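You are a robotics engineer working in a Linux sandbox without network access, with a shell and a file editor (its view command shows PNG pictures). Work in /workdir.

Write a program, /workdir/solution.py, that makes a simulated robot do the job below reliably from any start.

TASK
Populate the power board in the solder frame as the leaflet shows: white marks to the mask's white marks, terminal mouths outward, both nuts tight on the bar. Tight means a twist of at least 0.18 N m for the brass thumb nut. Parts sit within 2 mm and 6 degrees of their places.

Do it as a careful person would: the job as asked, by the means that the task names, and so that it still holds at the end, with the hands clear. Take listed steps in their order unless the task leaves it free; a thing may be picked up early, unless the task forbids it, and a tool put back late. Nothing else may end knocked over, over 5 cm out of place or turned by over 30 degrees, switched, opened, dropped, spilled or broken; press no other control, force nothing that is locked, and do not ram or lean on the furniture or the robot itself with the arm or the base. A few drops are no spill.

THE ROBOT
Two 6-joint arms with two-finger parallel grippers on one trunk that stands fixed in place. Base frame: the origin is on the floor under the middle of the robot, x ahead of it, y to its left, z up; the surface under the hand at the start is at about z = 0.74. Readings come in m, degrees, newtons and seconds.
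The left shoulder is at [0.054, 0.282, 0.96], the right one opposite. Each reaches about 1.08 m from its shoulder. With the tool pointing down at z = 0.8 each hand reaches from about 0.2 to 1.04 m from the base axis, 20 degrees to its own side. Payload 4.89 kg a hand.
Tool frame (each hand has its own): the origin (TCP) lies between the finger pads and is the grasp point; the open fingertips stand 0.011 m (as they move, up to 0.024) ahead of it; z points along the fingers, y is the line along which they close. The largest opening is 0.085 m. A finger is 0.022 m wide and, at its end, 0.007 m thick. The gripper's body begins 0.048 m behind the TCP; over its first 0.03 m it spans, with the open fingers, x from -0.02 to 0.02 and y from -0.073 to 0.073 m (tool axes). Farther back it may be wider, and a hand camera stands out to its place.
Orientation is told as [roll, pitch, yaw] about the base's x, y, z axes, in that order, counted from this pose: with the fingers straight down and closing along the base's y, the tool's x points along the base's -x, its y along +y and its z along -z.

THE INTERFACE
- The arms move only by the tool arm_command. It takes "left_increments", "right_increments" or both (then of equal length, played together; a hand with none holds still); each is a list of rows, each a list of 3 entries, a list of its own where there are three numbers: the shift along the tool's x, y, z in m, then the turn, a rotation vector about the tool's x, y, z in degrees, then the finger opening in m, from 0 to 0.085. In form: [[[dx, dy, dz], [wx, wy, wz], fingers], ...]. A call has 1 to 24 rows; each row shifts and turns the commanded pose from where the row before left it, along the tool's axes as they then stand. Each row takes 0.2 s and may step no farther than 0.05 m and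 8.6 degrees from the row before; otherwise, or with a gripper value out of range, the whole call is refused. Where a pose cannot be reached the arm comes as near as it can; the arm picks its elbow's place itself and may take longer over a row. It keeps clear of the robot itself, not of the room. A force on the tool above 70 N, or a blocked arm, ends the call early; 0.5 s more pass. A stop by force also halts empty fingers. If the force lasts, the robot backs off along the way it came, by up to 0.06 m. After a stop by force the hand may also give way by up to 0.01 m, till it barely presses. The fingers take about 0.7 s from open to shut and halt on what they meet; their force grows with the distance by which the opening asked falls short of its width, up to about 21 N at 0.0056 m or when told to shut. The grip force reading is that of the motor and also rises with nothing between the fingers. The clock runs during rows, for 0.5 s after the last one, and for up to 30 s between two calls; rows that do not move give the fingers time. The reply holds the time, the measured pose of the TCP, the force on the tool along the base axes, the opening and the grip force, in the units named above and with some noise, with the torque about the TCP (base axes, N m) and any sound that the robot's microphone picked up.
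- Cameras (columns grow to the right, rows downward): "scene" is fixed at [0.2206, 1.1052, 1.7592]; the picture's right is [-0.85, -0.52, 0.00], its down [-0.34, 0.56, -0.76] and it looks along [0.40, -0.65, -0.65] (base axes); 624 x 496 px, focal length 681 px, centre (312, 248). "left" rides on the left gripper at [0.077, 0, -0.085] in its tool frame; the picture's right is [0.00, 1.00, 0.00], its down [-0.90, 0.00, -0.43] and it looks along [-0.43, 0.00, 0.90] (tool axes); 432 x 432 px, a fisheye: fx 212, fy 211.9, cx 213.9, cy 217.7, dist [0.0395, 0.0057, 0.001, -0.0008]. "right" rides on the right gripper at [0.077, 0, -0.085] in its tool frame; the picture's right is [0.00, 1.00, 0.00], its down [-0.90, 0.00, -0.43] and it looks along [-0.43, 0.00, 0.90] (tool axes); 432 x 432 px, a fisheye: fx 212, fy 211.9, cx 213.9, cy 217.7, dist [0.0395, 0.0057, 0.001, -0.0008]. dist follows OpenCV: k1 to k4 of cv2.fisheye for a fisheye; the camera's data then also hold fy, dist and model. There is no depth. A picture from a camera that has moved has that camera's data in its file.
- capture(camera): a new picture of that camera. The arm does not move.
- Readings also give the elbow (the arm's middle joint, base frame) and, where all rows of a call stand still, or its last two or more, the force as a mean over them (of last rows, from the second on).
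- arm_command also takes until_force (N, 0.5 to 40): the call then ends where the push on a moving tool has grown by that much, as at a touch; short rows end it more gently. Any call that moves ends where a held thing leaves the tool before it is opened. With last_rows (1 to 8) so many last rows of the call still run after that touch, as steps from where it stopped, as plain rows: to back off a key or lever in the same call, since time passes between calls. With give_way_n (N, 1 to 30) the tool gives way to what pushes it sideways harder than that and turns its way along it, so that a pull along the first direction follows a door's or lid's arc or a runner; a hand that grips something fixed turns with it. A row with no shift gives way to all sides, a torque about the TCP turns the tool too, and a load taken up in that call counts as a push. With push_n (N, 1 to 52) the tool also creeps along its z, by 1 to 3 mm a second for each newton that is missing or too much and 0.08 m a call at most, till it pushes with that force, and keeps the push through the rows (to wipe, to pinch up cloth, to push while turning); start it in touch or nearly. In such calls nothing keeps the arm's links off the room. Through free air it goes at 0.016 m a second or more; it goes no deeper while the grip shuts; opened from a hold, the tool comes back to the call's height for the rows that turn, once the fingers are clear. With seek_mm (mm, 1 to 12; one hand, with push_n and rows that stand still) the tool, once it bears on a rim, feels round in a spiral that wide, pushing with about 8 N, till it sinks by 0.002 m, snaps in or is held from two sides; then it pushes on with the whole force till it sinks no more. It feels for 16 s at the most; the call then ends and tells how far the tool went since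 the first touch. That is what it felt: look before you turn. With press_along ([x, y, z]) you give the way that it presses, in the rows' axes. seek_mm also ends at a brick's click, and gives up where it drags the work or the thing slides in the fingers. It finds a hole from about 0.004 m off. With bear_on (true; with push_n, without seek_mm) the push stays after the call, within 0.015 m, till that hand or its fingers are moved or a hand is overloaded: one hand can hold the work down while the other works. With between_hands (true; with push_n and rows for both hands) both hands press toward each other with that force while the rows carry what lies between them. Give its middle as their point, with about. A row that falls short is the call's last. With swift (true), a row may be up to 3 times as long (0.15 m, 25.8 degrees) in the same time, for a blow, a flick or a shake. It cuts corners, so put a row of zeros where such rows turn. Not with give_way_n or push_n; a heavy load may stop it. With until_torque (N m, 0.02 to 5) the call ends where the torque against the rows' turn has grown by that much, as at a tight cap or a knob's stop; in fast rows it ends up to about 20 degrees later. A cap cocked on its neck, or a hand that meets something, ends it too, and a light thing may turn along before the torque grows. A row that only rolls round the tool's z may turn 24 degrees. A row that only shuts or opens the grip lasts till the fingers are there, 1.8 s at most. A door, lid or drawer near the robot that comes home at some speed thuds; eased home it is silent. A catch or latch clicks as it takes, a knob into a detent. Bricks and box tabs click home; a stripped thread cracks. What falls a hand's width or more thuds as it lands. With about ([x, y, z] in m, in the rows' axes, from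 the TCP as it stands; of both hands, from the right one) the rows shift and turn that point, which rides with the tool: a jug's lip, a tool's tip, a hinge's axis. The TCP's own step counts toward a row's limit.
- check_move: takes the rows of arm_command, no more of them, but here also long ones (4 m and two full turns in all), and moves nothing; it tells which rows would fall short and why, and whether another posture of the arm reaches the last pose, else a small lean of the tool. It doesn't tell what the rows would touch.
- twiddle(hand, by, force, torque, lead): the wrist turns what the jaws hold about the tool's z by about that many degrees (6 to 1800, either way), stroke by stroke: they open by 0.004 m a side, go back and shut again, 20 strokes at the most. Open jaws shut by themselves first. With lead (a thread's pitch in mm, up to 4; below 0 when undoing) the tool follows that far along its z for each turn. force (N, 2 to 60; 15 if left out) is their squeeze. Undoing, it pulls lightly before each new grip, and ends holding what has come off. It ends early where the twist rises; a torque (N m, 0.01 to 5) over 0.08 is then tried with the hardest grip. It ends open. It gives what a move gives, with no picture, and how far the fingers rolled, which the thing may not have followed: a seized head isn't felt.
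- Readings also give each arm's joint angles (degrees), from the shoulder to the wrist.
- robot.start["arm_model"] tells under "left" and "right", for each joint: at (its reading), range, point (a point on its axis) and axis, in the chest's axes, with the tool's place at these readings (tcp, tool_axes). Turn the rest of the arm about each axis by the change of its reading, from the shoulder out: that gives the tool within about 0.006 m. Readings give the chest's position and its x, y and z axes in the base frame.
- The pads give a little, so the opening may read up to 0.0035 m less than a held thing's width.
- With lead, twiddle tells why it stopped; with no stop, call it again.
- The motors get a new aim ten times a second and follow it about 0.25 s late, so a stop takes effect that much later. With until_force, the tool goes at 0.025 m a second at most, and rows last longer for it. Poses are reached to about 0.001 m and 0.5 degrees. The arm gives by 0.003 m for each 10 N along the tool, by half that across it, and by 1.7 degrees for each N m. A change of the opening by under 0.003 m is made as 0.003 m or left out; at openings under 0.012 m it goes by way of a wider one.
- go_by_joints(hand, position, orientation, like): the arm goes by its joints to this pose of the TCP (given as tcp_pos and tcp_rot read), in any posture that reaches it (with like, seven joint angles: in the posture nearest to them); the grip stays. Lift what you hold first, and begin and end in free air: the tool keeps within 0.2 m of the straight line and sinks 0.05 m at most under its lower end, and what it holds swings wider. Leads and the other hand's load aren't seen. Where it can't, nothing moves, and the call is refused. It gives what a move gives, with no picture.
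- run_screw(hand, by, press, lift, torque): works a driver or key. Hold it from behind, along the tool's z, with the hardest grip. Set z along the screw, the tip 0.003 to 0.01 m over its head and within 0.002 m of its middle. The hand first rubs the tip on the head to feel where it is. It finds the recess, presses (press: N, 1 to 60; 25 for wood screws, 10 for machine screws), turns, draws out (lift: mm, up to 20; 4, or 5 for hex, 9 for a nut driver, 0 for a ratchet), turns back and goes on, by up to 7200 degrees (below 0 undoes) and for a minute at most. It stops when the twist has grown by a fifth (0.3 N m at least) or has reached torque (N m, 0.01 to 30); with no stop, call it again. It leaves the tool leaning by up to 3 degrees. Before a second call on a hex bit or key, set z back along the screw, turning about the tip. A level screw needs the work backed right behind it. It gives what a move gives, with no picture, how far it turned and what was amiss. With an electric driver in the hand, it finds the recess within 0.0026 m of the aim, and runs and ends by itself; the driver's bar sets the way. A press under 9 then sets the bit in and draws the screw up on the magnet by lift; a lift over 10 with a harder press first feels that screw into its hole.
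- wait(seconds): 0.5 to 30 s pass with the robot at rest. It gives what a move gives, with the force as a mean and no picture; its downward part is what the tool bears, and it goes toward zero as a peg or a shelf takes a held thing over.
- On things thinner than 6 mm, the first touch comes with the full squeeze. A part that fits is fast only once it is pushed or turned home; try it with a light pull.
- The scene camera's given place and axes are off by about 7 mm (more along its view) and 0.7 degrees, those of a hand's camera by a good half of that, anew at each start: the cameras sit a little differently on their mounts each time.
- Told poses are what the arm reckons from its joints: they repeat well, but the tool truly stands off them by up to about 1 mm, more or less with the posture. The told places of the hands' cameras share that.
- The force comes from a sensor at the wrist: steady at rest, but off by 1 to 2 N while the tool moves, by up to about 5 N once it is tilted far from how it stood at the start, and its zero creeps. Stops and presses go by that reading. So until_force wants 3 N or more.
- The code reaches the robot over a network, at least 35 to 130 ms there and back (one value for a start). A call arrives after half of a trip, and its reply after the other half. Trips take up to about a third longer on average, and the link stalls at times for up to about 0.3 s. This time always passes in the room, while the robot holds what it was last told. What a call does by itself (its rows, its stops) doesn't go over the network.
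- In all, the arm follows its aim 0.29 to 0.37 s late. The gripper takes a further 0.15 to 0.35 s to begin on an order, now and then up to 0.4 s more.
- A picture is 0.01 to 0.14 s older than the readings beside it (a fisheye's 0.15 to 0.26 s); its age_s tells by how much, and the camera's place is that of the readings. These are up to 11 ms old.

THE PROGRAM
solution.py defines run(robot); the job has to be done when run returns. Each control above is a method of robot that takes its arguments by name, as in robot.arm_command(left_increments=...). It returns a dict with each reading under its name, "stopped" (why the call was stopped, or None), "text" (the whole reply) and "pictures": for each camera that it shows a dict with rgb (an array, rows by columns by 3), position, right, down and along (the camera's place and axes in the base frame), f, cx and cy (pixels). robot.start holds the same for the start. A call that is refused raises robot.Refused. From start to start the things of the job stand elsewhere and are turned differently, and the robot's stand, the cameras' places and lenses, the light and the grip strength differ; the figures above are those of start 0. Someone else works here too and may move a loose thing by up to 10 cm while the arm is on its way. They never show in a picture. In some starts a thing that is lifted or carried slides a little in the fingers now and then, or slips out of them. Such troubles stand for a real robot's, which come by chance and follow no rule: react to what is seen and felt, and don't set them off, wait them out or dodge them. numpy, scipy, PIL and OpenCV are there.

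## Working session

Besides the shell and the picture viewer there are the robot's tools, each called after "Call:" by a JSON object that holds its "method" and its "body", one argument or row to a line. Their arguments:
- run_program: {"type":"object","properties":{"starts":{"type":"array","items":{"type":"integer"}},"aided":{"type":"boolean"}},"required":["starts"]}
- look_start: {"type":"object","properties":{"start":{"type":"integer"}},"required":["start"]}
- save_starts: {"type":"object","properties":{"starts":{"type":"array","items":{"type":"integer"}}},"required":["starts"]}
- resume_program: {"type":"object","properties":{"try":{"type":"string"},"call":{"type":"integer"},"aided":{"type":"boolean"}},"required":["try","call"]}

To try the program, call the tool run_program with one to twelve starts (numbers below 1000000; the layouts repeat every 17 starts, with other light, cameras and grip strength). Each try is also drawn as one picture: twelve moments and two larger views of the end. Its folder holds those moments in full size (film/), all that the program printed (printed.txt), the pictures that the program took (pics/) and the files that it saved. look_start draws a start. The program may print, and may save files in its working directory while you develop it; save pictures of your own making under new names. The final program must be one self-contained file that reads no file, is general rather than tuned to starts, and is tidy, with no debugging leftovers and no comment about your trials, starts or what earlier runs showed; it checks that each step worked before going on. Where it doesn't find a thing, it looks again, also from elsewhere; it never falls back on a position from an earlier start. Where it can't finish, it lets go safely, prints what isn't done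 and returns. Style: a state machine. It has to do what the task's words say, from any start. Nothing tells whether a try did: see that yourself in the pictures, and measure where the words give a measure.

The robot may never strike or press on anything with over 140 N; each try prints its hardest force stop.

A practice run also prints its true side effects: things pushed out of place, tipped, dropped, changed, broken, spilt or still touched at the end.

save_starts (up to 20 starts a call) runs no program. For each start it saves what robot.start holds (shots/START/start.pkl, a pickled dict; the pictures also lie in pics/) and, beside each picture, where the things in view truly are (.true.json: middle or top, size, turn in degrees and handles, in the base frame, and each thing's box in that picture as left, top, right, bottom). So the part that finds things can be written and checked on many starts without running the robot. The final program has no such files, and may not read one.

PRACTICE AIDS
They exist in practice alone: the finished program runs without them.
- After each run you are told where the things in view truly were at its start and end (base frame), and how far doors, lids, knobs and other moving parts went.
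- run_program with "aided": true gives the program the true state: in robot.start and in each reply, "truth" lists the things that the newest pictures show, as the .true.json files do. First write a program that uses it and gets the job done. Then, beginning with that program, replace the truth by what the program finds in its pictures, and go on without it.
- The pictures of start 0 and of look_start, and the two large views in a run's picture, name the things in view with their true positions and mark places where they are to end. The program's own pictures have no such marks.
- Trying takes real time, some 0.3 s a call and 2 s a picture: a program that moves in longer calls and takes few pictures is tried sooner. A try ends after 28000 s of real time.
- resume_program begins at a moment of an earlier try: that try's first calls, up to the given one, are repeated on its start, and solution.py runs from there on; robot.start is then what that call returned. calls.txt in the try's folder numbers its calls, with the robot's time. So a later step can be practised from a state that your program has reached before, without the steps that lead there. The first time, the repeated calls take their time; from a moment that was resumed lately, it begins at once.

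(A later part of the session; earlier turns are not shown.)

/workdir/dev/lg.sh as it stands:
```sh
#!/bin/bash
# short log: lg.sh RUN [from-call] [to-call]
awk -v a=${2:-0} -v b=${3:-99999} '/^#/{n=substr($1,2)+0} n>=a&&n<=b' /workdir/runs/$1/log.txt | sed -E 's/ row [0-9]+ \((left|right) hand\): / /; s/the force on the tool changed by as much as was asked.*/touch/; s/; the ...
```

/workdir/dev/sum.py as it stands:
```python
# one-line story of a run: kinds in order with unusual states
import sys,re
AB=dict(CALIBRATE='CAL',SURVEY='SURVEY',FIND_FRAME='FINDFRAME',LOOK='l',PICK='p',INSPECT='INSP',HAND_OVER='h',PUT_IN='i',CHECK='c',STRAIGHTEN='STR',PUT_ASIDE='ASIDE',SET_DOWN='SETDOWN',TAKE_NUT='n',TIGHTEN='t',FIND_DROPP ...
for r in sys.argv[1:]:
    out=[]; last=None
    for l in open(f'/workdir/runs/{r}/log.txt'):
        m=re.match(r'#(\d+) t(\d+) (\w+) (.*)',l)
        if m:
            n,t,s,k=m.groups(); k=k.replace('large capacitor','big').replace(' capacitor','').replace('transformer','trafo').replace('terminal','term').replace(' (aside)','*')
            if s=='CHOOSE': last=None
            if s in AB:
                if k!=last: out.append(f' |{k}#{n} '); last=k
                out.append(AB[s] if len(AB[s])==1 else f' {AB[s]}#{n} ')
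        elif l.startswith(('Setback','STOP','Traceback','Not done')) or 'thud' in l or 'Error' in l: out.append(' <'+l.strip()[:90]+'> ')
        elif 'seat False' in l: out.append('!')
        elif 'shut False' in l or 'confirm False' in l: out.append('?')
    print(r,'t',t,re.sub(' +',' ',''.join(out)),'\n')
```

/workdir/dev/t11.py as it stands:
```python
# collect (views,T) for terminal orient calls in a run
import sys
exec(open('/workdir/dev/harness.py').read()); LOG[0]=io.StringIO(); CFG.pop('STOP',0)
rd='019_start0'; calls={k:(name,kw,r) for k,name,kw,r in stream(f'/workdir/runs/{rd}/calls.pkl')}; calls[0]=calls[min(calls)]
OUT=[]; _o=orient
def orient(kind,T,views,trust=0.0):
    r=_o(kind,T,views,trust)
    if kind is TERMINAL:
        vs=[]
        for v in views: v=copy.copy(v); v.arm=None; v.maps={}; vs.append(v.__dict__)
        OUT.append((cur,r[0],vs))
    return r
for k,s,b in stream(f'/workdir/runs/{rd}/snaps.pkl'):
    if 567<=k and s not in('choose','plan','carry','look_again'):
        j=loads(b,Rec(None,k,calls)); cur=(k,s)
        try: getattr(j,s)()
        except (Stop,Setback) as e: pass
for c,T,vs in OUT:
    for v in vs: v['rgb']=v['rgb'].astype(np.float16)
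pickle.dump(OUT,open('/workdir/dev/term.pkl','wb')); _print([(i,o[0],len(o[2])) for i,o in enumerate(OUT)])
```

Call:
{"method": "run_program", "body": {
  "starts": [109,110,111,112,113,114,115,116,122]
}}

```text
start 109: the program ran to its end; ended at 2256 s after 988 calls; force stops 0; side effects: none; picture: runs/044_start109/film.png
truly, at the start (base frame, m): solder frame middle [0.872, 0.061, 0.769], turned -86.0 degrees; blue transformer middle [0.608, 0.38, 0.756], turned 166.0 degrees; large black capacitor middle [0.632, 0.254, 0.752], turned 17.0 degrees; large black capacitor middle [0.639, -0.089, 0.753], turned 13.0 degrees; upright copper choke middle [0.627, -0.237, 0.748], turned 130.0 degrees; red film capacitor middle [0.598, -0.282, 0.746], turned 136.0 degrees; red film capacitor middle [0.649, 0.215, 0.746], turned 24.0 degrees; purple capacitor middle [0.684, -0.273, 0.763], turned -120.0 degrees; purple capacitor middle [0.731, 0.514, 0.749], turned -43.0 degrees; black relay middle [0.633, 0.175, 0.753], turned 28.0 degrees; black relay middle [0.674, 0.024, 0.753], turned -137.0 degrees; grey terminal block middle [0.941, 0.274, 0.747], turned -178.0 degrees; grey terminal block middle [0.709, -0.404, 0.747], turned 36.0 degrees; bare power board middle [0.925, 0.434, 0.757], turned 128.0 degrees; brown placement mask middle [0.929, -0.362, 0.757], turned -164.0 degrees; blue hold-down bar middle [0.738, 0.084, 0.747], turned -97.0 degrees
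truly, at the end (base frame, m): solder frame middle [0.871, 0.061, 0.769], turned -86.0 degrees; blue transformer middle [0.866, 0.131, 0.762], turned -86.0 degrees; large black capacitor middle [0.911, 0.107, 0.766], turned 5.0 degrees; large black capacitor middle [0.908, 0.144, 0.766], turned 1.0 degrees; upright copper choke middle [0.916, 0.021, 0.763], turned -86.0 degrees; red film capacitor middle [0.919, -0.016, 0.759], turned -86.0 degrees; red film capacitor middle [0.869, 0.091, 0.759], turned 4.0 degrees; purple capacitor middle [0.873, 0.023, 0.762], turned 96.0 degrees; purple capacitor middle [0.876, -0.015, 0.762], turned 4.0 degrees; black relay middle [0.825, 0.084, 0.759], turned -86.0 degrees; black relay middle [0.828, 0.033, 0.759], turned -86.0 degrees; grey terminal block middle [0.822, 0.133, 0.759], turned -86.0 degrees; grey terminal block middle [0.832, -0.017, 0.759], turned -86.0 degrees; bare power board middle [0.871, 0.061, 0.765], turned -86.0 degrees; brown placement mask middle [0.871, 0.061, 0.77], turned -86.0 degrees; blue hold-down bar middle [0.826, 0.058, 0.78], turned -86.0 degrees
left [] setbacks 0 {'hand_over': 10, 'set_down': 7, 'put_aside': 7, 'look_again': 7, 'inspect': 2, 'straighten': 1} real 4360 cpu 543

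start 110: the program ran to its end; ended at 1312 s after 458 calls; force stops 0; side effects: pb large capacitor on the floor; picture: runs/044_start110/film.png
truly, at the start (base frame, m): solder frame middle [0.845, 0.05, 0.769], turned -90.0 degrees; blue transformer middle [0.725, 0.519, 0.756], turned 13.0 degrees; large black capacitor middle [0.755, 0.481, 0.753], turned -75.0 degrees; large black capacitor middle [0.629, -0.091, 0.753], turned -166.0 degrees; upright copper choke middle [0.622, -0.171, 0.757], turned -2.0 degrees; red film capacitor middle [0.633, 0.166, 0.746], turned -178.0 degrees; red film capacitor middle [0.606, 0.46, 0.746], turned -77.0 degrees; purple capacitor middle [0.637, -0.316, 0.749], turned 169.0 degrees; purple capacitor middle [0.621, 0.019, 0.749], turned -86.0 degrees; black relay middle [0.917, 0.25, 0.753], turned 133.0 degrees; black relay middle [0.631, -0.047, 0.753], turned -25.0 degrees; grey terminal block middle [0.863, 0.276, 0.747], turned 133.0 degrees; grey terminal block middle [0.69, -0.395, 0.747], turned 166.0 degrees; bare power board middle [0.921, 0.424, 0.757], turned 76.0 degrees; brown placement mask middle [0.944, -0.327, 0.757], turned 128.0 degrees; blue hold-down bar middle [0.704, 0.052, 0.747], turned -99.0 degrees
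truly, at the end (base frame, m): solder frame middle [0.845, 0.05, 0.769], turned -90.0 degrees; blue transformer middle [0.725, 0.519, 0.756], turned 13.0 degrees; large black capacitor middle [0.288, 0.085, 0.013], turned 48.0 degrees; large black capacitor middle [0.888, 0.093, 0.766], turned 0.0 degrees; upright copper choke middle [0.888, 0.007, 0.763], turned -90.0 degrees; red film capacitor middle [0.633, 0.166, 0.746], turned -178.0 degrees; red film capacitor middle [0.606, 0.46, 0.746], turned -77.0 degrees; purple capacitor middle [0.637, -0.316, 0.749], turned 169.0 degrees; purple capacitor middle [0.621, 0.019, 0.749], turned -86.0 degrees; black relay middle [0.917, 0.25, 0.753], turned 133.0 degrees; black relay middle [0.628, -0.055, 0.753], turned 23.0 degrees; grey terminal block middle [0.863, 0.276, 0.747], turned 133.0 degrees; grey terminal block middle [0.69, -0.395, 0.747], turned 166.0 degrees; bare power board middle [0.845, 0.05, 0.765], turned -90.0 degrees; brown placement mask middle [0.845, 0.05, 0.77], turned -90.0 degrees; blue hold-down bar middle [0.704, 0.052, 0.747], turned -99.0 degrees
left ['large capacitor', 'film capacitor', 'film capacitor', 'transformer', 'purple capacitor', 'purple capacitor', 'terminal', 'terminal', 'relay', 'relay', 'bar', 'nut', 'nut'] setbacks 1 {'inspect': 3, 'hand_over': 2, 'straighten': 1, 'find_dropped': 1, 'look_again': 1, 'survey': 2} real 3023 cpu 895

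start 111: the program ran to its end; ended at 2213 s after 956 calls; force stops 0; side effects: none; picture: runs/044_start111/film.png
truly, at the start (base frame, m): solder frame middle [0.867, 0.106, 0.769], turned -75.0 degrees; blue transformer middle [0.898, 0.316, 0.756], turned -160.0 degrees; large black capacitor middle [0.636, 0.401, 0.752], turned 164.0 degrees; large black capacitor middle [0.694, -0.068, 0.753], turned -2.0 degrees; upright copper choke middle [0.629, -0.177, 0.757], turned 98.0 degrees; red film capacitor middle [0.625, 0.057, 0.746], turned 15.0 degrees; red film capacitor middle [0.686, 0.535, 0.746], turned 149.0 degrees; purple capacitor middle [0.673, -0.299, 0.749], turned 154.0 degrees; purple capacitor middle [0.605, 0.233, 0.749], turned 120.0 degrees; black relay middle [0.807, 0.308, 0.753], turned -152.0 degrees; black relay middle [0.734, -0.334, 0.753], turned 179.0 degrees; grey terminal block middle [0.766, 0.59, 0.747], turned 109.0 degrees; grey terminal block middle [0.808, -0.179, 0.747], turned 56.0 degrees; bare power board middle [0.959, 0.472, 0.757], turned 90.0 degrees; brown placement mask middle [0.943, -0.237, 0.757], turned 2.0 degrees; blue hold-down bar middle [0.712, 0.123, 0.747], turned -91.0 degrees
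truly, at the end (base frame, m): solder frame middle [0.867, 0.106, 0.769], turned -75.0 degrees; blue transformer middle [0.849, 0.173, 0.762], turned -75.0 degrees; large black capacitor middle [0.897, 0.158, 0.766], turned 14.0 degrees; large black capacitor middle [0.888, 0.194, 0.766], turned 15.0 degrees; upright copper choke middle [0.919, 0.075, 0.763], turned 105.0 degrees; red film capacitor middle [0.929, 0.039, 0.759], turned 105.0 degrees; red film capacitor middle [0.859, 0.135, 0.759], turned -165.0 degrees; purple capacitor middle [0.877, 0.069, 0.762], turned 104.0 degrees; purple capacitor middle [0.886, 0.032, 0.762], turned 14.0 degrees; black relay middle [0.818, 0.12, 0.759], turned -75.0 degrees; black relay middle [0.832, 0.069, 0.759], turned -75.0 degrees; grey terminal block middle [0.844, 0.022, 0.759], turned -75.0 degrees; grey terminal block middle [0.805, 0.167, 0.759], turned -75.0 degrees; bare power board middle [0.867, 0.106, 0.765], turned -75.0 degrees; brown placement mask middle [0.867, 0.106, 0.77], turned -75.0 degrees; blue hold-down bar middle [0.824, 0.095, 0.78], turned -75.0 degrees
left [] setbacks 0 {'hand_over': 11, 'set_down': 3, 'put_aside': 3, 'look_again': 3, 'straighten': 2, 'inspect': 1} real 4588 cpu 557

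start 112: the program ran to its end; ended at 1728 s after 665 calls; force stops 0; side effects: none; picture: runs/044_start112/film.png
truly, at the start (base frame, m): solder frame middle [0.894, 0.09, 0.769], turned -90.0 degrees; blue transformer middle [0.696, 0.421, 0.758], turned 10.0 degrees; large black capacitor middle [0.693, 0.509, 0.753], turned 146.0 degrees; large black capacitor middle [0.837, -0.315, 0.755], turned -95.0 degrees; upright copper choke middle [0.673, -0.167, 0.757], turned -72.0 degrees; red film capacitor middle [0.729, 0.082, 0.746], turned -127.0 degrees; red film capacitor middle [0.674, 0.295, 0.746], turned 17.0 degrees; purple capacitor middle [1.017, 0.016, 0.749], turned 170.0 degrees; purple capacitor middle [0.728, 0.194, 0.749], turned -19.0 degrees; black relay middle [0.904, 0.396, 0.753], turned 140.0 degrees; black relay middle [0.749, -0.321, 0.753], turned 21.0 degrees; grey terminal block middle [0.763, 0.498, 0.747], turned -33.0 degrees; grey terminal block middle [0.673, -0.275, 0.747], turned 172.0 degrees; bare power board middle [1.091, 0.489, 0.757], turned 143.0 degrees; brown placement mask middle [0.932, -0.249, 0.757], turned -99.0 degrees; blue hold-down bar middle [0.782, 0.063, 0.747], turned -92.0 degrees
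truly, at the end (base frame, m): solder frame middle [0.894, 0.09, 0.769], turned -90.0 degrees; blue transformer middle [0.894, 0.16, 0.762], turned -90.0 degrees; large black capacitor middle [0.937, 0.17, 0.766], turned 1.0 degrees; large black capacitor middle [0.937, 0.133, 0.766], turned 1.0 degrees; upright copper choke middle [0.937, 0.047, 0.763], turned -90.0 degrees; red film capacitor middle [0.937, 0.01, 0.759], turned -90.0 degrees; red film capacitor middle [0.894, 0.12, 0.759], turned 180.0 degrees; purple capacitor middle [1.017, 0.016, 0.749], turned 170.0 degrees; purple capacitor middle [0.894, 0.052, 0.762], turned 88.0 degrees; black relay middle [0.904, 0.396, 0.753], turned 140.0 degrees; black relay middle [0.749, -0.321, 0.753], turned 21.0 degrees; grey terminal block middle [0.763, 0.498, 0.747], turned -33.0 degrees; grey terminal block middle [0.673, -0.275, 0.747], turned 172.0 degrees; bare power board middle [0.894, 0.09, 0.765], turned -90.0 degrees; brown placement mask middle [0.894, 0.09, 0.77], turned -90.0 degrees; blue hold-down bar middle [0.782, 0.063, 0.747], turned -92.0 degrees
left ['purple capacitor', 'terminal', 'terminal', 'relay', 'relay', 'bar', 'nut', 'nut'] setbacks 0 {'put_aside': 3, 'look_again': 3, 'hand_over': 5, 'set_down': 1, 'straighten': 2} real 3135 cpu 639

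start 113: the program ran to its end; ended at 2414 s after 1066 calls; force stops 0; side effects: none; picture: runs/044_start113/film.png
truly, at the start (base frame, m): solder frame middle [0.895, 0.186, 0.769], turned 87.0 degrees; blue transformer middle [0.771, 0.534, 0.763], turned 83.0 degrees; large black capacitor middle [0.633, 0.43, 0.752], turned 87.0 degrees; large black capacitor middle [0.65, 0.029, 0.753], turned 23.0 degrees; upright copper choke middle [0.666, -0.253, 0.753], turned 54.0 degrees; red film capacitor middle [0.614, -0.201, 0.746], turned -52.0 degrees; red film capacitor middle [0.768, 0.157, 0.746], turned 163.0 degrees; purple capacitor middle [0.729, -0.278, 0.749], turned -50.0 degrees; purple capacitor middle [0.654, 0.59, 0.749], turned -55.0 degrees; black relay middle [0.626, 0.512, 0.753], turned 13.0 degrees; black relay middle [0.863, -0.027, 0.753], turned 108.0 degrees; grey terminal block middle [0.622, 0.348, 0.747], turned -11.0 degrees; grey terminal block middle [0.754, 0.035, 0.747], turned -136.0 degrees; bare power board middle [0.941, 0.547, 0.757], turned 8.0 degrees; brown placement mask middle [0.93, -0.272, 0.757], turned -123.0 degrees; blue hold-down bar middle [0.71, 0.15, 0.747], turned -90.0 degrees
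truly, at the end (base frame, m): solder frame middle [0.895, 0.186, 0.769], turned 87.0 degrees; blue transformer middle [0.89, 0.116, 0.762], turned 86.0 degrees; large black capacitor middle [0.847, 0.109, 0.766], turned 176.0 degrees; large black capacitor middle [0.849, 0.146, 0.766], turned 176.0 degrees; upright copper choke middle [0.854, 0.232, 0.763], turned -94.0 degrees; red film capacitor middle [0.857, 0.268, 0.759], turned 86.0 degrees; red film capacitor middle [0.893, 0.156, 0.759], turned -3.0 degrees; purple capacitor middle [0.897, 0.224, 0.762], turned -93.0 degrees; purple capacitor middle [0.9, 0.262, 0.762], turned 175.0 degrees; black relay middle [0.626, 0.512, 0.753], turned 13.0 degrees; black relay middle [0.863, -0.027, 0.753], turned 108.0 degrees; grey terminal block middle [0.606, 0.349, 0.747], turned -12.0 degrees; grey terminal block middle [0.934, 0.108, 0.759], turned 86.0 degrees; bare power board middle [0.895, 0.186, 0.765], turned 86.0 degrees; brown placement mask middle [0.895, 0.186, 0.77], turned 86.0 degrees; blue hold-down bar middle [0.71, 0.15, 0.747], turned -90.0 degrees
left ['terminal', 'relay', 'relay', 'bar', 'nut', 'nut'] setbacks 1 {'put_aside': 4, 'look_again': 19, 'hand_over': 9, 'straighten': 3, 'find_dropped': 1, 'inspect': 1, 'set_down': 1} real 3718 cpu 532

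start 114: the program ran to its end; ended at 863 s after 267 calls; force stops 0; side effects: pb choke on the floor; picture: runs/044_start114/film.png
truly, at the start (base frame, m): solder frame middle [0.837, 0.062, 0.769], turned -90.0 degrees; blue transformer middle [0.959, 0.239, 0.756], turned 53.0 degrees; large black capacitor middle [0.673, 0.517, 0.753], turned -127.0 degrees; large black capacitor middle [0.692, -0.028, 0.753], turned -2.0 degrees; upright copper choke middle [0.692, -0.34, 0.757], turned 127.0 degrees; red film capacitor middle [0.957, 0.112, 0.746], turned 165.0 degrees; red film capacitor middle [0.651, 0.148, 0.746], turned -62.0 degrees; purple capacitor middle [0.604, 0.119, 0.749], turned -153.0 degrees; purple capacitor middle [0.794, 0.563, 0.749], turned 145.0 degrees; black relay middle [0.617, 0.331, 0.753], turned -20.0 degrees; black relay middle [0.843, -0.36, 0.753], turned -4.0 degrees; grey terminal block middle [0.645, 0.209, 0.747], turned 88.0 degrees; grey terminal block middle [0.632, -0.231, 0.747], turned 134.0 degrees; bare power board middle [0.963, 0.463, 0.757], turned 57.0 degrees; brown placement mask middle [0.972, -0.24, 0.757], turned -12.0 degrees; blue hold-down bar middle [0.715, 0.12, 0.747], turned -85.0 degrees
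truly, at the end (base frame, m): solder frame middle [0.837, 0.062, 0.769], turned -90.0 degrees; blue transformer middle [0.959, 0.239, 0.756], turned 53.0 degrees; large black capacitor middle [0.673, 0.517, 0.753], turned -127.0 degrees; large black capacitor middle [0.692, -0.028, 0.753], turned -2.0 degrees; red film capacitor middle [0.957, 0.112, 0.746], turned 165.0 degrees; red film capacitor middle [0.651, 0.148, 0.746], turned -62.0 degrees; purple capacitor middle [0.604, 0.119, 0.749], turned -153.0 degrees; purple capacitor middle [0.794, 0.563, 0.749], turned 145.0 degrees; black relay middle [0.617, 0.331, 0.753], turned -20.0 degrees; black relay middle [0.843, -0.36, 0.753], turned -4.0 degrees; grey terminal block middle [0.645, 0.209, 0.747], turned 88.0 degrees; grey terminal block middle [0.632, -0.231, 0.747], turned 134.0 degrees; bare power board middle [0.837, 0.062, 0.765], turned -90.0 degrees; brown placement mask middle [0.838, 0.062, 0.77], turned -90.0 degrees; blue hold-down bar middle [0.715, 0.12, 0.747], turned -85.0 degrees; brass thumb nut middle [0.646, 0.018, 0.748], turned 98.0 degrees
left ['choke', 'large capacitor', 'large capacitor', 'film capacitor', 'film capacitor', 'transformer', 'purple capacitor', 'purple capacitor', 'terminal', 'terminal', 'relay', 'relay', 'bar', 'nut', 'nut'] setbacks 2 {'find_dropped': 2, 'look_again': 2, 'survey': 1} real 2315 cpu 703

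start 115: the program ran to its end; ended at 2748 s after 1201 calls; force stops 0; side effects: none; picture: runs/044_start115/film.png
truly, at the start (base frame, m): solder frame middle [0.862, -0.024, 0.769], turned -92.0 degrees; blue transformer middle [0.824, 0.186, 0.756], turned 75.0 degrees; large black capacitor middle [0.886, 0.464, 0.753], turned 83.0 degrees; large black capacitor middle [0.618, -0.435, 0.753], turned 103.0 degrees; upright copper choke middle [0.633, -0.361, 0.757], turned 1.0 degrees; red film capacitor middle [0.761, -0.434, 0.746], turned -152.0 degrees; red film capacitor middle [0.765, 0.445, 0.746], turned -16.0 degrees; purple capacitor middle [0.756, -0.167, 0.749], turned 1.0 degrees; purple capacitor middle [0.651, 0.401, 0.749], turned -4.0 degrees; black relay middle [0.617, 0.275, 0.753], turned 177.0 degrees; black relay middle [0.693, -0.179, 0.747], turned -144.0 degrees; grey terminal block middle [0.639, 0.189, 0.747], turned 141.0 degrees; grey terminal block middle [0.668, -0.018, 0.747], turned -67.0 degrees; bare power board middle [0.97, 0.335, 0.757], turned 84.0 degrees; brown placement mask middle [0.885, -0.3, 0.757], turned -90.0 degrees; blue hold-down bar middle [0.736, -0.006, 0.747], turned -93.0 degrees
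truly, at the end (base frame, m): solder frame middle [0.854, -0.02, 0.769], turned -91.0 degrees; blue transformer middle [0.856, 0.05, 0.762], turned -91.0 degrees; large black capacitor middle [0.899, 0.059, 0.766], turned 0.0 degrees; large black capacitor middle [0.898, 0.022, 0.766], turned -1.0 degrees; upright copper choke middle [0.896, -0.064, 0.763], turned -91.0 degrees; red film capacitor middle [0.895, -0.101, 0.759], turned 89.0 degrees; red film capacitor middle [0.855, 0.01, 0.759], turned 179.0 degrees; purple capacitor middle [0.853, -0.058, 0.762], turned 88.0 degrees; purple capacitor middle [0.852, -0.096, 0.762], turned -1.0 degrees; black relay middle [0.809, -0.045, 0.759], turned -91.0 degrees; black relay middle [0.81, 0.007, 0.759], turned -92.0 degrees; grey terminal block middle [0.809, -0.094, 0.759], turned -92.0 degrees; grey terminal block middle [0.812, 0.056, 0.759], turned -91.0 degrees; bare power board middle [0.854, -0.02, 0.765], turned -91.0 degrees; brown placement mask middle [0.854, -0.02, 0.77], turned -91.0 degrees; blue hold-down bar middle [0.81, -0.019, 0.78], turned -91.0 degrees
left [] setbacks 0 {'look_again': 4, 'find_frame': 1, 'inspect': 5, 'hand_over': 13, 'set_down': 2, 'put_aside': 2, 'straighten': 2} real 5477 cpu 712

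start 116: the program ran to its end; ended at 957 s after 250 calls; force stops 0; side effects: none; picture: runs/044_start116/film.png
truly, at the start (base frame, m): solder frame middle [0.865, 0.074, 0.769], turned -77.0 degrees; blue transformer middle [0.628, 0.32, 0.756], turned 5.0 degrees; large black capacitor middle [0.721, 0.283, 0.757], turned 20.0 degrees; large black capacitor middle [0.69, -0.087, 0.752], turned 77.0 degrees; upright copper choke middle [0.638, 0.138, 0.757], turned 83.0 degrees; red film capacitor middle [0.677, -0.041, 0.746], turned 117.0 degrees; red film capacitor middle [0.778, 0.287, 0.746], turned 173.0 degrees; purple capacitor middle [0.714, -0.317, 0.749], turned -80.0 degrees; purple capacitor middle [0.688, 0.291, 0.749], turned -99.0 degrees; black relay middle [0.654, 0.233, 0.753], turned -130.0 degrees; black relay middle [0.623, -0.103, 0.753], turned 119.0 degrees; grey terminal block middle [0.801, 0.551, 0.747], turned -130.0 degrees; grey terminal block middle [0.61, -0.171, 0.747], turned -67.0 degrees; bare power board middle [0.886, 0.368, 0.757], turned -81.0 degrees; brown placement mask middle [0.944, -0.243, 0.757], turned -173.0 degrees; blue hold-down bar middle [0.71, 0.1, 0.747], turned -90.0 degrees
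truly, at the end (base frame, m): solder frame middle [0.865, 0.074, 0.769], turned -77.0 degrees; blue transformer middle [0.628, 0.32, 0.756], turned 5.0 degrees; large black capacitor middle [0.721, 0.283, 0.757], turned 20.0 degrees; large black capacitor middle [0.69, -0.087, 0.752], turned 77.0 degrees; upright copper choke middle [0.73, 0.043, 0.754], turned -154.0 degrees; red film capacitor middle [0.677, -0.041, 0.746], turned 117.0 degrees; red film capacitor middle [0.778, 0.287, 0.746], turned 173.0 degrees; purple capacitor middle [0.714, -0.317, 0.749], turned -80.0 degrees; purple capacitor middle [0.688, 0.291, 0.749], turned -99.0 degrees; black relay middle [0.654, 0.233, 0.753], turned -130.0 degrees; black relay middle [0.623, -0.103, 0.753], turned 119.0 degrees; grey terminal block middle [0.801, 0.551, 0.747], turned -130.0 degrees; grey terminal block middle [0.61, -0.171, 0.747], turned -67.0 degrees; bare power board middle [0.865, 0.074, 0.765], turned -77.0 degrees; brown placement mask middle [0.865, 0.074, 0.77], turned -77.0 degrees; blue hold-down bar middle [0.71, 0.1, 0.747], turned -90.0 degrees
left ['choke', 'large capacitor', 'large capacitor', 'film capacitor', 'film capacitor', 'transformer', 'purple capacitor', 'purple capacitor', 'terminal', 'terminal', 'relay', 'relay', 'bar', 'nut', 'nut'] setbacks 1 {'set_down': 3, 'put_aside': 3, 'look_again': 3, 'find_dropped': 1} real 2367 cpu 746

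start 122: the simulator could not run this start; take another
```

```bash
cd /workdir; pkill -f mem.sh; sort -k2 -n /tmp/mem.log | tail -2; awk '{s+=$4} END{print s/NR}' /tmp/mem.log; python3 dev/sum.py 044_start110 044_start112 044_start113 044_start114 044_start116 044_start109 044_start115 044_start111; python3 /tmp/t11.py 044 | grep -v '^ *\[\]'
```

```text
044_start110 t 1278  |board#0 CAL#0 |board#51 lpic |mask#73 l |mask#80 lpic |choke#100 lpi INSP#118 ic |big#141 lphi! INSP#190 ic STR#215 c |big#235 lphi! INSP#284 <Setback in state inspect: the large capacitor slipped out> DROPPED#286 <#287 right {} F[0.0, -3.0, 1.6] ['heard: thud']> l |big#310 l |big#318 l |relay#326 l |relay#334 SURVEY#334 |big#367 l |big#375 l |relay#383 l |relay#392 l |relay#400 l |relay#408 l |relay#417 SURVEY#417 |big#449 l |big#457 FINISH#457 <Not done: step 4, the large capacitor.> <Not done: step 5, the film capacitor.> <Not done: step 5, the film capacitor.> <Not done: step 5, the transformer.> <Not done: step 6, the purple capacitor.> <Not done: step 6, the purple capacitor.> <Not done: step 7, the terminal.> <Not done: step 7, the terminal.> <Not done: step 7, the relay.> <Not done: step 7, the relay.> <Not done: step 8, the bar.> <Not done: step 9, the nut.> <Not done: step 9, the nut.>  

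044_start112 t 1720  |board#0 CAL#0 |board#51 lp ASIDE#65 lpic |mask#92 l |big*#99 lp ASIDE#114 |mask#120 lpic |choke#140 lpic |big#163 lphic |big#205 lp SETDOWN#221 ASIDE#221 lphic STR#271 c |film#283 lphic |film#327 lphic |trafo#366 lp?lpic |purple#414 l |purple#422 l |purple#435 l |purple#453 lphic STR#500 c |purple#512 l |purple#520 l |purple#528 l |purple#543 l |purple#551 l |purple#559 l |purple#572 l |purple#585 l |purple#593 l |purple#605 l |purple#613 l |purple#625 l |purple#639 l |purple#652 l |purple#664 FINISH#664 <Not done: step 6, the purple capacitor.> <Not done: step 7, the terminal.> <Not done: step 7, the terminal.> <Not done: step 7, the relay.> <Not done: step 7, the relay.> <Not done: step 8, the bar.> <Not done: step 9, the nut.> <Not done: step 9, the nut.>  

044_start113 t 2409  |board#0 CAL#0 |board#51 lpic |mask#71 lp ASIDE#85 lpic |choke#112 lphic |big#157 lphic |big#202 lphic STR#247 c STR#263 c |film#278 lphic |film#323 lp?l |film#343 lp ASIDE#358 lphic |trafo#410 lp <Setback in state draw_out: the transformer slipped out> DROPPED#436 lp INSP#470 ic |purple#493 lphic STR#540 c |purple#552 lp ASIDE#567 lphic |term#631 lphi SETDOWN#674 ASIDE#674 lphic |term#733 lplplplplplplplplplplplplp FINISH#1065 <Not done: step 7, the terminal.> <Not done: step 7, the relay.> <Not done: step 7, the relay.> <Not done: step 8, the bar.> <Not done: step 9, the nut.> <Not done: step 9, the nut.>  

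044_start114 t 846  |board#0 CAL#0 |board#52 lpic |mask#72 lpic |choke#93 lpi <Setback in state put_in: the choke slipped out> DROPPED#110 lp <#131 right {} F[0.2, 0.7, -0.3] row 7 (right hand): the held thing left the tool; the comm> <Setback in state lift: the choke slipped out> DROPPED#131 <#132 right {} F[-0.2, 0.8, -0.6] ['heard: thud']> l |big#146 l |big#155 l |relay#163 l |relay#173 l |relay#182 SURVEY#182 |choke#214 l |choke#222 l |relay#230 l |relay#239 l |big#249 l |big#257 l |big#265 FINISH#265 <Not done: step 4, the choke.> <Not done: step 4, the large capacitor.> <Not done: step 4, the large capacitor.> <Not done: step 5, the film capacitor.> <Not done: step 5, the film capacitor.> <Not done: step 5, the transformer.> <Not done: step 6, the purple capacitor.> <Not done: step 6, the purple capacitor.> <Not done: step 7, the terminal.> <Not done: step 7, the terminal.> <Not done: step 7, the relay.> <Not done: step 7, the relay.> <Not done: step 8, the bar.> <Not done: step 9, the nut.> <Not done: step 9, the nut.>  

044_start116 t 923  |board#0 CAL#0 |board#51 lpic |mask#72 lpic |choke#94 lp SETDOWN#110 ASIDE#110 lp SETDOWN#131 ASIDE#131 lp SETDOWN#153 ASIDE#153 <Setback in state put_aside: the choke slipped out> DROPPED#154 l |choke#169 l |choke#177 l |choke#185 l |choke#193 l |choke#201 l |choke#209 l |choke#217 l |choke#225 l |choke#233 l |choke#241 l |choke#249 FINISH#249 <Not done: step 4, the choke.> <Not done: step 4, the large capacitor.> <Not done: step 4, the large capacitor.> <Not done: step 5, the film capacitor.> <Not done: step 5, the film capacitor.> <Not done: step 5, the transformer.> <Not done: step 6, the purple capacitor.> <Not done: step 6, the purple capacitor.> <Not done: step 7, the terminal.> <Not done: step 7, the terminal.> <Not done: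 step 7, the relay.> <Not done: step 7, the relay.> <Not done: step 8, the bar.> <Not done: step 9, the nut.> <Not done: step 9, the nut.>  

044_start109 t 2252  |board#0 CAL#0 |board#51 lpic |mask#71 lpic |choke#92 lph SETDOWN#121 ASIDE#121 lp SETDOWN#142 ASIDE#142 lp SETDOWN#164 ASIDE#164 lp SETDOWN#185 ASIDE#185 lp SETDOWN#206 ASIDE#206 lp SETDOWN#227 ASIDE#227 lpic |big#262 lphic |big#315 lphi! INSP#364 SETDOWN#372 ASIDE#372 lphic |film#428 lphic |film#472 lphic |trafo#510 lpic |purple#534 lp INSP#576 hic |purple#605 lphic STR#647 c |term#659 lphic |term#713 lphic |relay#755 lpic |relay#779 lpic |bar#811 lpic |nut#832 lpinttc |nut#914 lpintc |nut#987 FINISH#987  

044_start115 t 2744  |board#0 CAL#0 |board#52 lpiclpi! FINDFRAME#106 i INSP#116 ic |mask#125 l |term*#131 l |mask#139 lpic |choke#159 lpic |big#190 lphic |big#236 lph SETDOWN#265 ASIDE#265 lphic |film#312 lphiic |film#362 lphic |trafo#408 lpic |purple#433 lphi! INSP#483 hiclphic STR#572 c |purple#592 lphi! INSP#645 i! INSP#672 i! INSP#699 i! SETDOWN#726 ASIDE#726 lphic STR#779 c |term#799 lphic |term#850 lphic |relay#893 lphic |relay#936 l |relay#944 lpic |bar#988 lpic |nut#1010 lpinttttc |nut#1126 lpintc |nut#1200 FINISH#1200  

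044_start111 t 2209  |board#0 CAL#0 |board#51 lpic |mask#73 lpic |choke#94 lpic |big#125 lph SETDOWN#156 ASIDE#156 lphic |big#210 lphi SETDOWN#244 ASIDE#244 lphic STR#301 c |film#313 lphic |film#360 lphic |trafo#396 lpic |purple#420 lphi! INSP#470 SETDOWN#478 ASIDE#478 lphic STR#535 c |purple#559 lphic |term#607 lphic |term#650 lphic |relay#693 lpic |relay#717 lpic |bar#752 lpic |nut#772 lpintttc |nut#871 lpinttc |nut#955 FINISH#955  

044_start110 inspect: the large capacitor slipped out # 286 [689. -23. 848.] z [-0.47  0.57 -0.67] y [ 0.72 -0.19 -0.67] gap 0.0145 F (0.0248, 25.4) held 34.6s row 24 
044_start113 draw_out: the transformer slipped out # 436 [ 549. -479. 1001.] z [ 0.  0. -1.] y [-0.  1.  0.] gap 0.0 F (0.0, 18.7) held 28.2s  
044_start114 put_in: the choke slipped out # 110 [ 769. -192.  860.] z [ 0.11 -0.03 -0.99] y [-0.09  0.99 -0.04] gap 0.0065 F []  row 9  
044_start114 lift: the choke slipped out # 131 [596. -84. 838.] z [ 0.1  -0.   -0.99] y [0.18 0.98 0.01] gap 0.0232 F []  row 7  
044_start116 put_aside: the choke slipped out # 154 [760. -28. 859.] z [ 0.05 -0.13 -0.99] y [ 0.91  0.42 -0.01] gap 0.0075 F []  row 5  sort: cannot read: /tmp/mem.log: No such file or directory
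awk: fatal: cannot open file `/tmp/mem.log' for reading: No such file or directory
```

```bash
cd /workdir; sh dev/lg.sh 044_start116 94 190 | cut -c1-175; echo; echo =====109; sh dev/lg.sh 044_start109 92 262 | cut -c1-175
```

```text
#94 t221 LOOK choke
 identify black [640. 138.] choke@[638. 137. 760.] z[-0. 0. 1.] x[0.14 0.99 -0.] m1.53 s9.0
 identify black [656. 230.] relay@[656. 232. 756.] z[-0. 0. 1.] x[-0.65 -0.76 -0.] m1.64 s0.6
 plan left tilt 13 w [10.] merit [1.48] spot None
#103 t264 PICK choke
 confirm True [-1.4 0.9 -0.]
 feel short -0.8
 shut True gap 9.6 width 10.0 F [-0.6 -0.7 0.5]
 fit_grip left 1 share 0.79 move [-1. 0.1 0.4] [-0.1 -9.3 -0.] gap 9.6
#110 t276 SET_DOWN choke
#110 t276 PUT_ASIDE choke
 fit_grip left 1 share 0.75 move [0. 0. 0.] [-0. -0. 0.] gap 9.6
 feel short 3.0 3.0
#116 t291 LOOK choke
 identify black [760. -28.] choke@[758. -28. 760.] z[-0. -0.01 1.] x[0.49 -0.87 -0.] m1.34 s9.0
 plan left tilt 13 w [10.] merit [1.48] spot None
#124 t308 PICK choke
 confirm True [-0.1 0.7 -0.1]
 feel short 0.1
 shut True gap 9.6 width 10.0 F [-0.7 -0.1 0.5]
 fit_grip left 1 share 0.64 move [-1.5 0.1 0.2] [-0.1 -8.3 0.] gap 9.6
#131 t351 SET_DOWN choke
#131 t351 PUT_ASIDE choke
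 fit_grip left 1 share 0.76 move [0.7 0. -0.5] [-0.1 -3.2 -0.1] gap 9.6
 feel short 3.4 3.0
#137 t366 LOOK choke
 identify black [762. -16.] choke@[760. -17. 760.] z[-0. -0. 1.] x[0.03 1. 0.] m1.49 s9.0
 plan left tilt 14 w [10.] merit [1.48] spot None
#145 t382 PICK choke
 confirm True [-0.2 0.5 0.]
 feel short 0.0
 shut True gap 9.6 width 10.0 F [-0.9 -0.8 0.7]
 fit_grip left 1 share 0.64 move [-1.1 0.2 0.4] [-0.2 -8.4 -0.] gap 9.6
#153 t428 SET_DOWN choke
#153 t428 PUT_ASIDE choke
 #154 left {} F[-0.7, -0.3, 0.7] the held thing left the tool
Setback in state put_aside: the choke slipped out
#154 t433 FIND_DROPPED choke
 identify black [728. 42.] choke@[727. 40. 748.] z[0.21 -0.95 -0.21] x[-0.98 -0.22 -0.] m1.12 s9.0
#161 t448 LOOK choke
 identify black [728. 46.] choke@[729. 40. 752.] z[0.19 -0.94 -0.27] x[0.7 0.32 -0.64] m1.29 s9.0
#169 t492 SHOVE choke
#169 t492 REVIEW choke
#169 t492 LOOK choke
 identify black [728. 46.] choke@[729. 40. 752.] z[0.24 -0.92 -0.3] x[0.63 0.38 -0.67] m1.25 s9.0
#177 t535 SHOVE choke
#177 t535 LOOK choke
 identify black [728. 46.] choke@[727. 40. 748.] z[0.17 -0.96 -0.21] x[0.98 0.18 -0.] m1.06 s9.0
#185 t578 LOOK choke
 identify black [728. 46.] choke@[727. 40. 748.] z[0.15 -0.97 -0.21] x[-0.99 -0.15 0.] m1.05 s9.0

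=====109
#92 t207 LOOK choke
 fit_large foam 4 0.89 [-0.1 0.3 -0.2] yaw -0.00
 identify red [602. -286.] film@[596. -284. 747.] z[-0.69 -0.72 -0.] x[0.72 -0.69 0.] m1.71 s1.7
 identify purple [684. -274.] purple@[684. -273. 767.] z[-0. 0. 1.] x[-0.47 -0.89 -0.] m1.60 s0.0
 identify black [628. -238.] choke@[625. -238. 748.] z[-0.73 -0.65 -0.21] x[-0.66 0.75 -0.] m1.50 s9.0
 plan right tilt 7 w [26.] merit [1.45] spot None
#100 t223 PICK choke
 confirm True [0.9 0.5 -0.2]
 feel short 0.2
 shut True gap 26.0 width 26.0 F [-0.5 -0.9 0.9]
 fit_grip right 1 share 0.72 move [-1.7 0.5 2.6] [-0.2 0.1 0.6] gap 26.0
#107 t252 HAND_OVER choke
 fit_grip right 2 share 0.58 move [0. 0. 0.] [0. -0. 0.] off [0.1 -0.1 0.2] gap 26.0
 feel short -0.6 3.5
 shut True gap 9.7 width 10.0 F [1.4 -1. 1.8]
 fit_grip left 2 share 0.73 move [-0.9 -0.1 -1.8] [0.2 -0.8 -0.5] off [-1.5 -0.7 -0.] gap 9.7
#121 t274 SET_DOWN choke
#121 t274 PUT_ASIDE choke
 fit_grip left 1 share 0.89 move [-0. 0. -0.] [-0. -0. 0.] gap 9.7
 feel short 2.3 3.0
#127 t290 LOOK choke
 identify black [738. -92.] choke@[739. -90. 760.] z[-0. 0. 1.] x[-1. 0.05 -0.] m1.57 s9.0
 plan left tilt 15 w [10.] merit [1.45] spot None
#135 t304 PICK choke
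 confirm True [-0.3 0.1 0.]
 feel short 0.3
 shut True gap 9.7 width 10.0 F [0.5 -0.2 -0.5]
 fit_grip left 1 share 0.86 move [-1.4 -0. 0.1] [0.1 -2.9 -0.] gap 9.7
#142 t333 SET_DOWN choke
#142 t333 PUT_ASIDE choke
 fit_grip left 1 share 0.83 move [0. -0. 0.] [0. 0. -0.] gap 9.7
 feel short 2.5 3.0
#148 t348 LOOK choke
 identify black [740. -92.] choke@[739. -91. 760.] z[-0.01 0.01 1.] x[-0.86 -0.5 -0.] m1.58 s9.0
 plan left tilt 15 w [10.] merit [1.45] spot None
#156 t362 PICK choke
 confirm True [0.6 0.5 -0.3]
 feel short 0.3
 shut True gap 9.7 width 10.0 F [0.2 -0.6 -0.3]
 fit_grip left 1 share 0.86 move [-1.4 0.1 2.4] [-0. -3.6 0.1] gap 9.2
#164 t393 SET_DOWN choke
#164 t393 PUT_ASIDE choke
 fit_grip left 1 share 0.88 move [-0. 0. 0.] [-0. -0. 0.] gap 9.2
 feel short 0.3 3.0
#170 t406 LOOK choke
 identify black [738. -92.] choke@[737. -92. 760.] z[-0. 0. 1.] x[0.85 0.53 0.] m1.61 s9.0
 plan left tilt 14 w [10.] merit [1.45] spot None
#178 t419 PICK choke
 confirm True [0.6 0.1 0.1]
 feel short 0.3
 shut True gap 9.7 width 10.0 F [0.7 0.3 0.4]
 fit_grip left 1 share 0.84 move [0.1 0. 0.] [-0. 0.2 0.] gap 9.7
#185 t449 SET_DOWN choke
#185 t449 PUT_ASIDE choke
 fit_grip left 1 share 0.80 move [0.1 0. 0.] [-0. 0.1 0.] gap 9.2
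 feel short 2.1 3.0
#191 t468 LOOK choke
 identify black [750. -90.] choke@[750. -91. 760.] z[-0.01 0. 1.] x[-0.5 -0.86 -0.] m1.58 s9.0
 plan left tilt 14 w [10.] merit [1.45] spot None
#199 t482 PICK choke
 confirm True [-0.4 0.2 -0.1]
 feel short -0.2
 shut True gap 9.2 width 10.0 F [1. -0.2 0.]
 fit_grip left 1 share 0.82 move [-1.1 -0. 0.6] [0.2 -1.2 -0.4] gap 9.2
#206 t508 SET_DOWN choke
#206 t508 PUT_ASIDE choke
 fit_grip left 1 share 0.89 move [0. -0. 0.] [0. 0. -0.] gap 9.2
 feel short 1.5 3.0
#212 t524 LOOK choke
 identify black [738. -90.] choke@[738. -90. 760.] z[-0. 0. 1.] x[-1. 0.03 -0.] m1.54 s9.0
 plan left tilt 16 w [10.] merit [1.45] spot None
#220 t538 PICK choke
 confirm True [-0.2 0.1 -0.1]
 feel short -0.1
 shut True gap 9.7 width 10.0 F [1. -0.8 -0.8]
 fit_grip left 1 share 0.85 move [-0.8 0.1 0.2] [-0.1 -3.1 0.1] gap 9.7
#227 t564 SET_DOWN choke
#227 t564 PUT_ASIDE choke
 fit_grip left 1 share 0.84 move [0. 0. -0.] [-0. 0. 0.] gap 9.7
 feel short 2.5 3.0
#233 t579 LOOK choke
 identify black [738. -94.] choke@[738. -92. 760.] z[-0.01 0.01 1.] x[-0.86 -0.51 -0.] m1.61 s9.0
 plan left tilt 14 w [10.] merit [1.45] spot None
#241 t593 PICK choke
 confirm True [0.6 -0. -0.]
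 feel short -0.2
 shut True gap 9.7 width 10.0 F [0.5 -0.3 -0.1]
 fit_grip left 1 share 0.89 move [-1. 0.2 2.2] [-0.1 -2.3 0.1] gap 9.7
#249 t622 PUT_IN choke
 fit_grip left 1 share 0.72 move [0.1 0. 0.] [-0. 0.1 0.] gap 9.7
 fit_large mask 1 0.87 [-0.9 0.7 1.6] yaw 0.04
 feel short 2.8
 seat True off [0.4 0.5 1.3] F [0.5 -0.7 0.7] tilt 17
#255 t634 CHECK choke
 fit_large mask 1 0.96 [0.4 -0.5 2.2] yaw 0.07
 sits 1 None [0. 0. 0.] [0. 0. 0.] s9.00
 fit_large mask 3 0.59 [-0.1 -0.1 0.5] yaw -0.18
 sits 3 0.7mm 3.6deg [-2.5 2.1 -1.4] [-0.4 -0.5 0.4] s9.00
Step 4: the choke is in its place.
#262 t644 LOOK big
 fit_large foam 4 0.77 [-0.3 0.2 0.1] yaw 0.04
 identify red [648. 218.] film@[647. 218. 746.] z[-0.41 0.91 -0.] x[-0.91 -0.41 0.] m1.63 s1.1
 identify black [636. 256.] big@[632. 252. 752.] z[0.29 -0.96 0.] x[0.94 0.28 -0.21] m1.48 s0.9
```

```bash
cd /workdir; echo =====114; sh dev/lg.sh 044_start114 93 146 | cut -c1-175; echo =====110; sh dev/lg.sh 044_start110 235 300 | cut -c1-175; echo ====112;  sh dev/lg.sh 044_start112 414 460 | cut -c1-175; sh dev/lg.sh 044_start112 512 560 | cut -c1-175; echo ====113;  sh dev/lg.sh 044_start113 733 800 | cut -c1-175
```

```text
=====114
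#93 t224 LOOK choke
 identify black [692. -340.] choke@[692. -340. 760.] z[-0. 0. 1.] x[0.58 -0.81 0.] m1.58 s9.0
 plan right tilt 15 w [10.] merit [1.48] spot None
#101 t242 PICK choke
 confirm True [0. 0.1 -0.1]
 feel short -0.3
 shut True gap 9.5 width 10.0 F [0.8 0.7 -0.8]
 fit_grip right 1 share 0.94 move [-0.5 -0.1 0.6] [-0.1 -2.8 0.1] gap 9.5
#109 t268 PUT_IN choke
 #110 right {} F[0.3, 0.1, 0.1] the held thing left the tool
Setback in state put_in: the choke slipped out
#110 t271 FIND_DROPPED choke
 identify black [604. -84.] choke@[608. -86. 748.] z[0.96 -0.19 -0.21] x[-0.19 -0.98 -0.] m1.55 s9.0
#117 t288 LOOK choke
 identify black [604. -84.] choke@[608. -86. 748.] z[0.96 -0.16 -0.21] x[-0.17 -0.99 -0.] m1.51 s9.0
 plan right tilt 6 w [26.] merit [1.45] spot None
#125 t315 PICK choke
 confirm True [0.5 -0.3 -0.4]
 feel short -0.1
 shut True gap 26.2 width 26.0 F [0.1 0.6 0.]
 #131 right {} F[0.2, 0.7, -0.3] the held thing left the tool
Setback in state lift: the choke slipped out
#131 t337 FIND_DROPPED choke
 #132 right {} F[-0.2, 0.8, -0.6] ['heard: thud']
 identify brass [758. 42.] nut@[756. 54. 765.] z[0.95 0.02 0.3] x[0.04 0.98 -0.2] m1.04 s0.1
#138 t353 LOOK choke
#146 t387 REVIEW choke
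#146 t387 LOOK big
 fit_large foam 4 0.71 [3.1 -0.1 -0.1] yaw -0.02
 identify black [676. 516.] big@[675. 516. 752.] z[0.81 -0.58 0.] x[-0.57 -0.8 0.17] m1.53 s0.8
=====110
#235 t574 LOOK big
 identify blue [724. 518.] transformer@[726. 518. 758.] z[-0. 0.01 1.] x[0.97 0.24 -0.] m1.84 s1.1
 identify black [758. 482.] big@[752. 481. 753.] z[-0.97 -0.26 0.] x[0.25 -0.93 -0.26] m1.63 s0.9
 plan left tilt 15 w [25.] merit [1.16] spot None
#243 t591 PICK big
 confirm True [-0.3 -0.1 -0.1]
 feel short 0.2
 shut True gap 24.8 width 25.0 F [0.8 2. -0.2]
 fit_grip left 1 share 0.83 move [0. -0. -0.1] [1.9 0.2 0.5] gap 24.8
#251 t620 HAND_OVER big
 fit_grip left 2 share 0.73 move [-0. 0. -0.] [-1. 0. -0.2] off [-0. 0.1 -0.5] gap 24.8
 feel short 0.4 3.5
 shut True gap 24.8 width 25.0 F [3.2 -1. 2.7]
 fit_grip right 2 share 0.84 move [-0.8 0.5 -0.2] [-1.7 1.6 -2.4] off [-0.6 -0.2 -0.2] gap 24.8
#265 t643 PUT_IN big
 fit_grip right 1 share 0.95 move [-0.1 0. 0.] [-0.5 -0.1 -0.8] gap 24.8
 fit_large mask 1 0.83 [0.5 1.2 1.2] yaw 0.14
 feel short 6.6
 feel short 6.6 8.0
 feel short 6.5
 feel short 6.4
 feel short 6.4
 feel short 6.4
 feel short 6.5
 feel short 6.2
 seat False off [-0.8 1.5 2.7] F [7.5 1.9 6.6] tilt 32
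#284 t688 INSPECT big
 #286 right {} F[0.4, -2.5, 1.9] the held thing left the tool
Setback in state inspect: the big slipped out
#286 t694 FIND_DROPPED big
 #287 right {} F[0.0, -3.0, 1.6] ['heard: thud']
#293 t709 LOOK big
 identify black [628. -56.] relay@[628. -55. 756.] z[0. 0. 1.] x[0.92 0.4 -0.] m1.69 s0.9
====112
#414 t1046 LOOK purple
 identify purple [1018. 14.] purple@[1017. 14. 749.] z[-0.16 -0.99 -0.] x[-0.89 0.14 0.42] m1.88 s0.6
#422 t1064 SHOVE purple
#422 t1064 LOOK purple
 identify purple [1018. 14.] purple@[1017. 14. 749.] z[-0.15 -0.99 -0.] x[-0.86 0.13 0.48] m1.84 s0.2
#435 t1113 SHOVE purple
#435 t1113 LOOK purple
 identify purple [1018. 16.] purple@[1017. 14. 749.] z[-0.17 -0.99 -0.] x[-0.83 0.14 0.54] m1.76 s0.3
#453 t1167 SHOVE purple
#453 t1167 LOOK purple
 identify purple [728. 194.] purple@[728. 192. 749.] z[-0.34 -0.94 -0.] x[0.93 -0.34 -0.16] m1.83 s0.4
#512 t1290 LOOK purple
 identify purple [1018. 16.] purple@[1018. 14. 749.] z[-0.16 -0.99 -0.] x[-0.82 0.13 0.56] m1.73 s0.6
#520 t1308 SHOVE purple
#520 t1308 LOOK purple
 identify purple [1018. 16.] purple@[1018. 14. 749.] z[-0.17 -0.99 -0.] x[-0.82 0.14 0.56] m1.76 s0.6
#528 t1329 SHOVE purple
#528 t1329 LOOK purple
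 identify purple [1018. 16.] purple@[1017. 14. 749.] z[-0.15 -0.99 -0.] x[-0.66 0.1 0.74] m1.84 s0.1
#543 t1378 SHOVE purple
#543 t1378 LOOK purple
 identify purple [1018. 16.] purple@[1018. 14. 749.] z[-0.17 -0.99 -0.] x[-0.82 0.14 0.56] m1.75 s0.5
#551 t1401 SHOVE purple
#551 t1401 LOOK purple
 identify purple [1018. 16.] purple@[1017. 14. 749.] z[-0.17 -0.99 -0.] x[-0.81 0.14 0.57] m1.62 s0.7
#559 t1426 SHOVE purple
#559 t1426 LOOK purple
 identify purple [1018. 16.] purple@[1017. 13. 749.] z[0.17 0.99 0.] x[0.17 -0.03 -0.98] m1.76 s0.0
====113
#733 t1700 LOOK terminal
 fit_large foam 4 0.04 [0. 0. 0.] yaw 0.00
 identify grey [608. 348.] terminal@[606. 347. 747.] z[-0.2 -0.98 -0.] x[0.98 -0.2 -0.] m1.49 s0.2
 plan right tilt 15 w [24.] merit [1.3] spot None
#746 t1727 PICK terminal
 confirm True [-1. -0.3 0.2]
 feel short 7.2
#753 t1740 LOOK terminal
 identify grey [608. 348.] terminal@[606. 347. 747.] z[-0.2 -0.98 -0.] x[0.98 -0.2 -0.] m1.53 s0.3
 plan right tilt 15 w [24.] merit [1.3] spot None
#772 t1782 PICK terminal
 confirm True [-0.2 -0.4 0.2]
 feel short 7.0
#779 t1795 LOOK terminal
 identify grey [608. 348.] terminal@[606. 348. 747.] z[-0.21 -0.98 -0.] x[0.98 -0.21 -0.] m1.53 s0.1
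 plan right tilt 17 w [24.] merit [1.3] spot None
#798 t1838 PICK terminal
 confirm True [-0.2 -0.6 0.1]
 feel short 8.0
```

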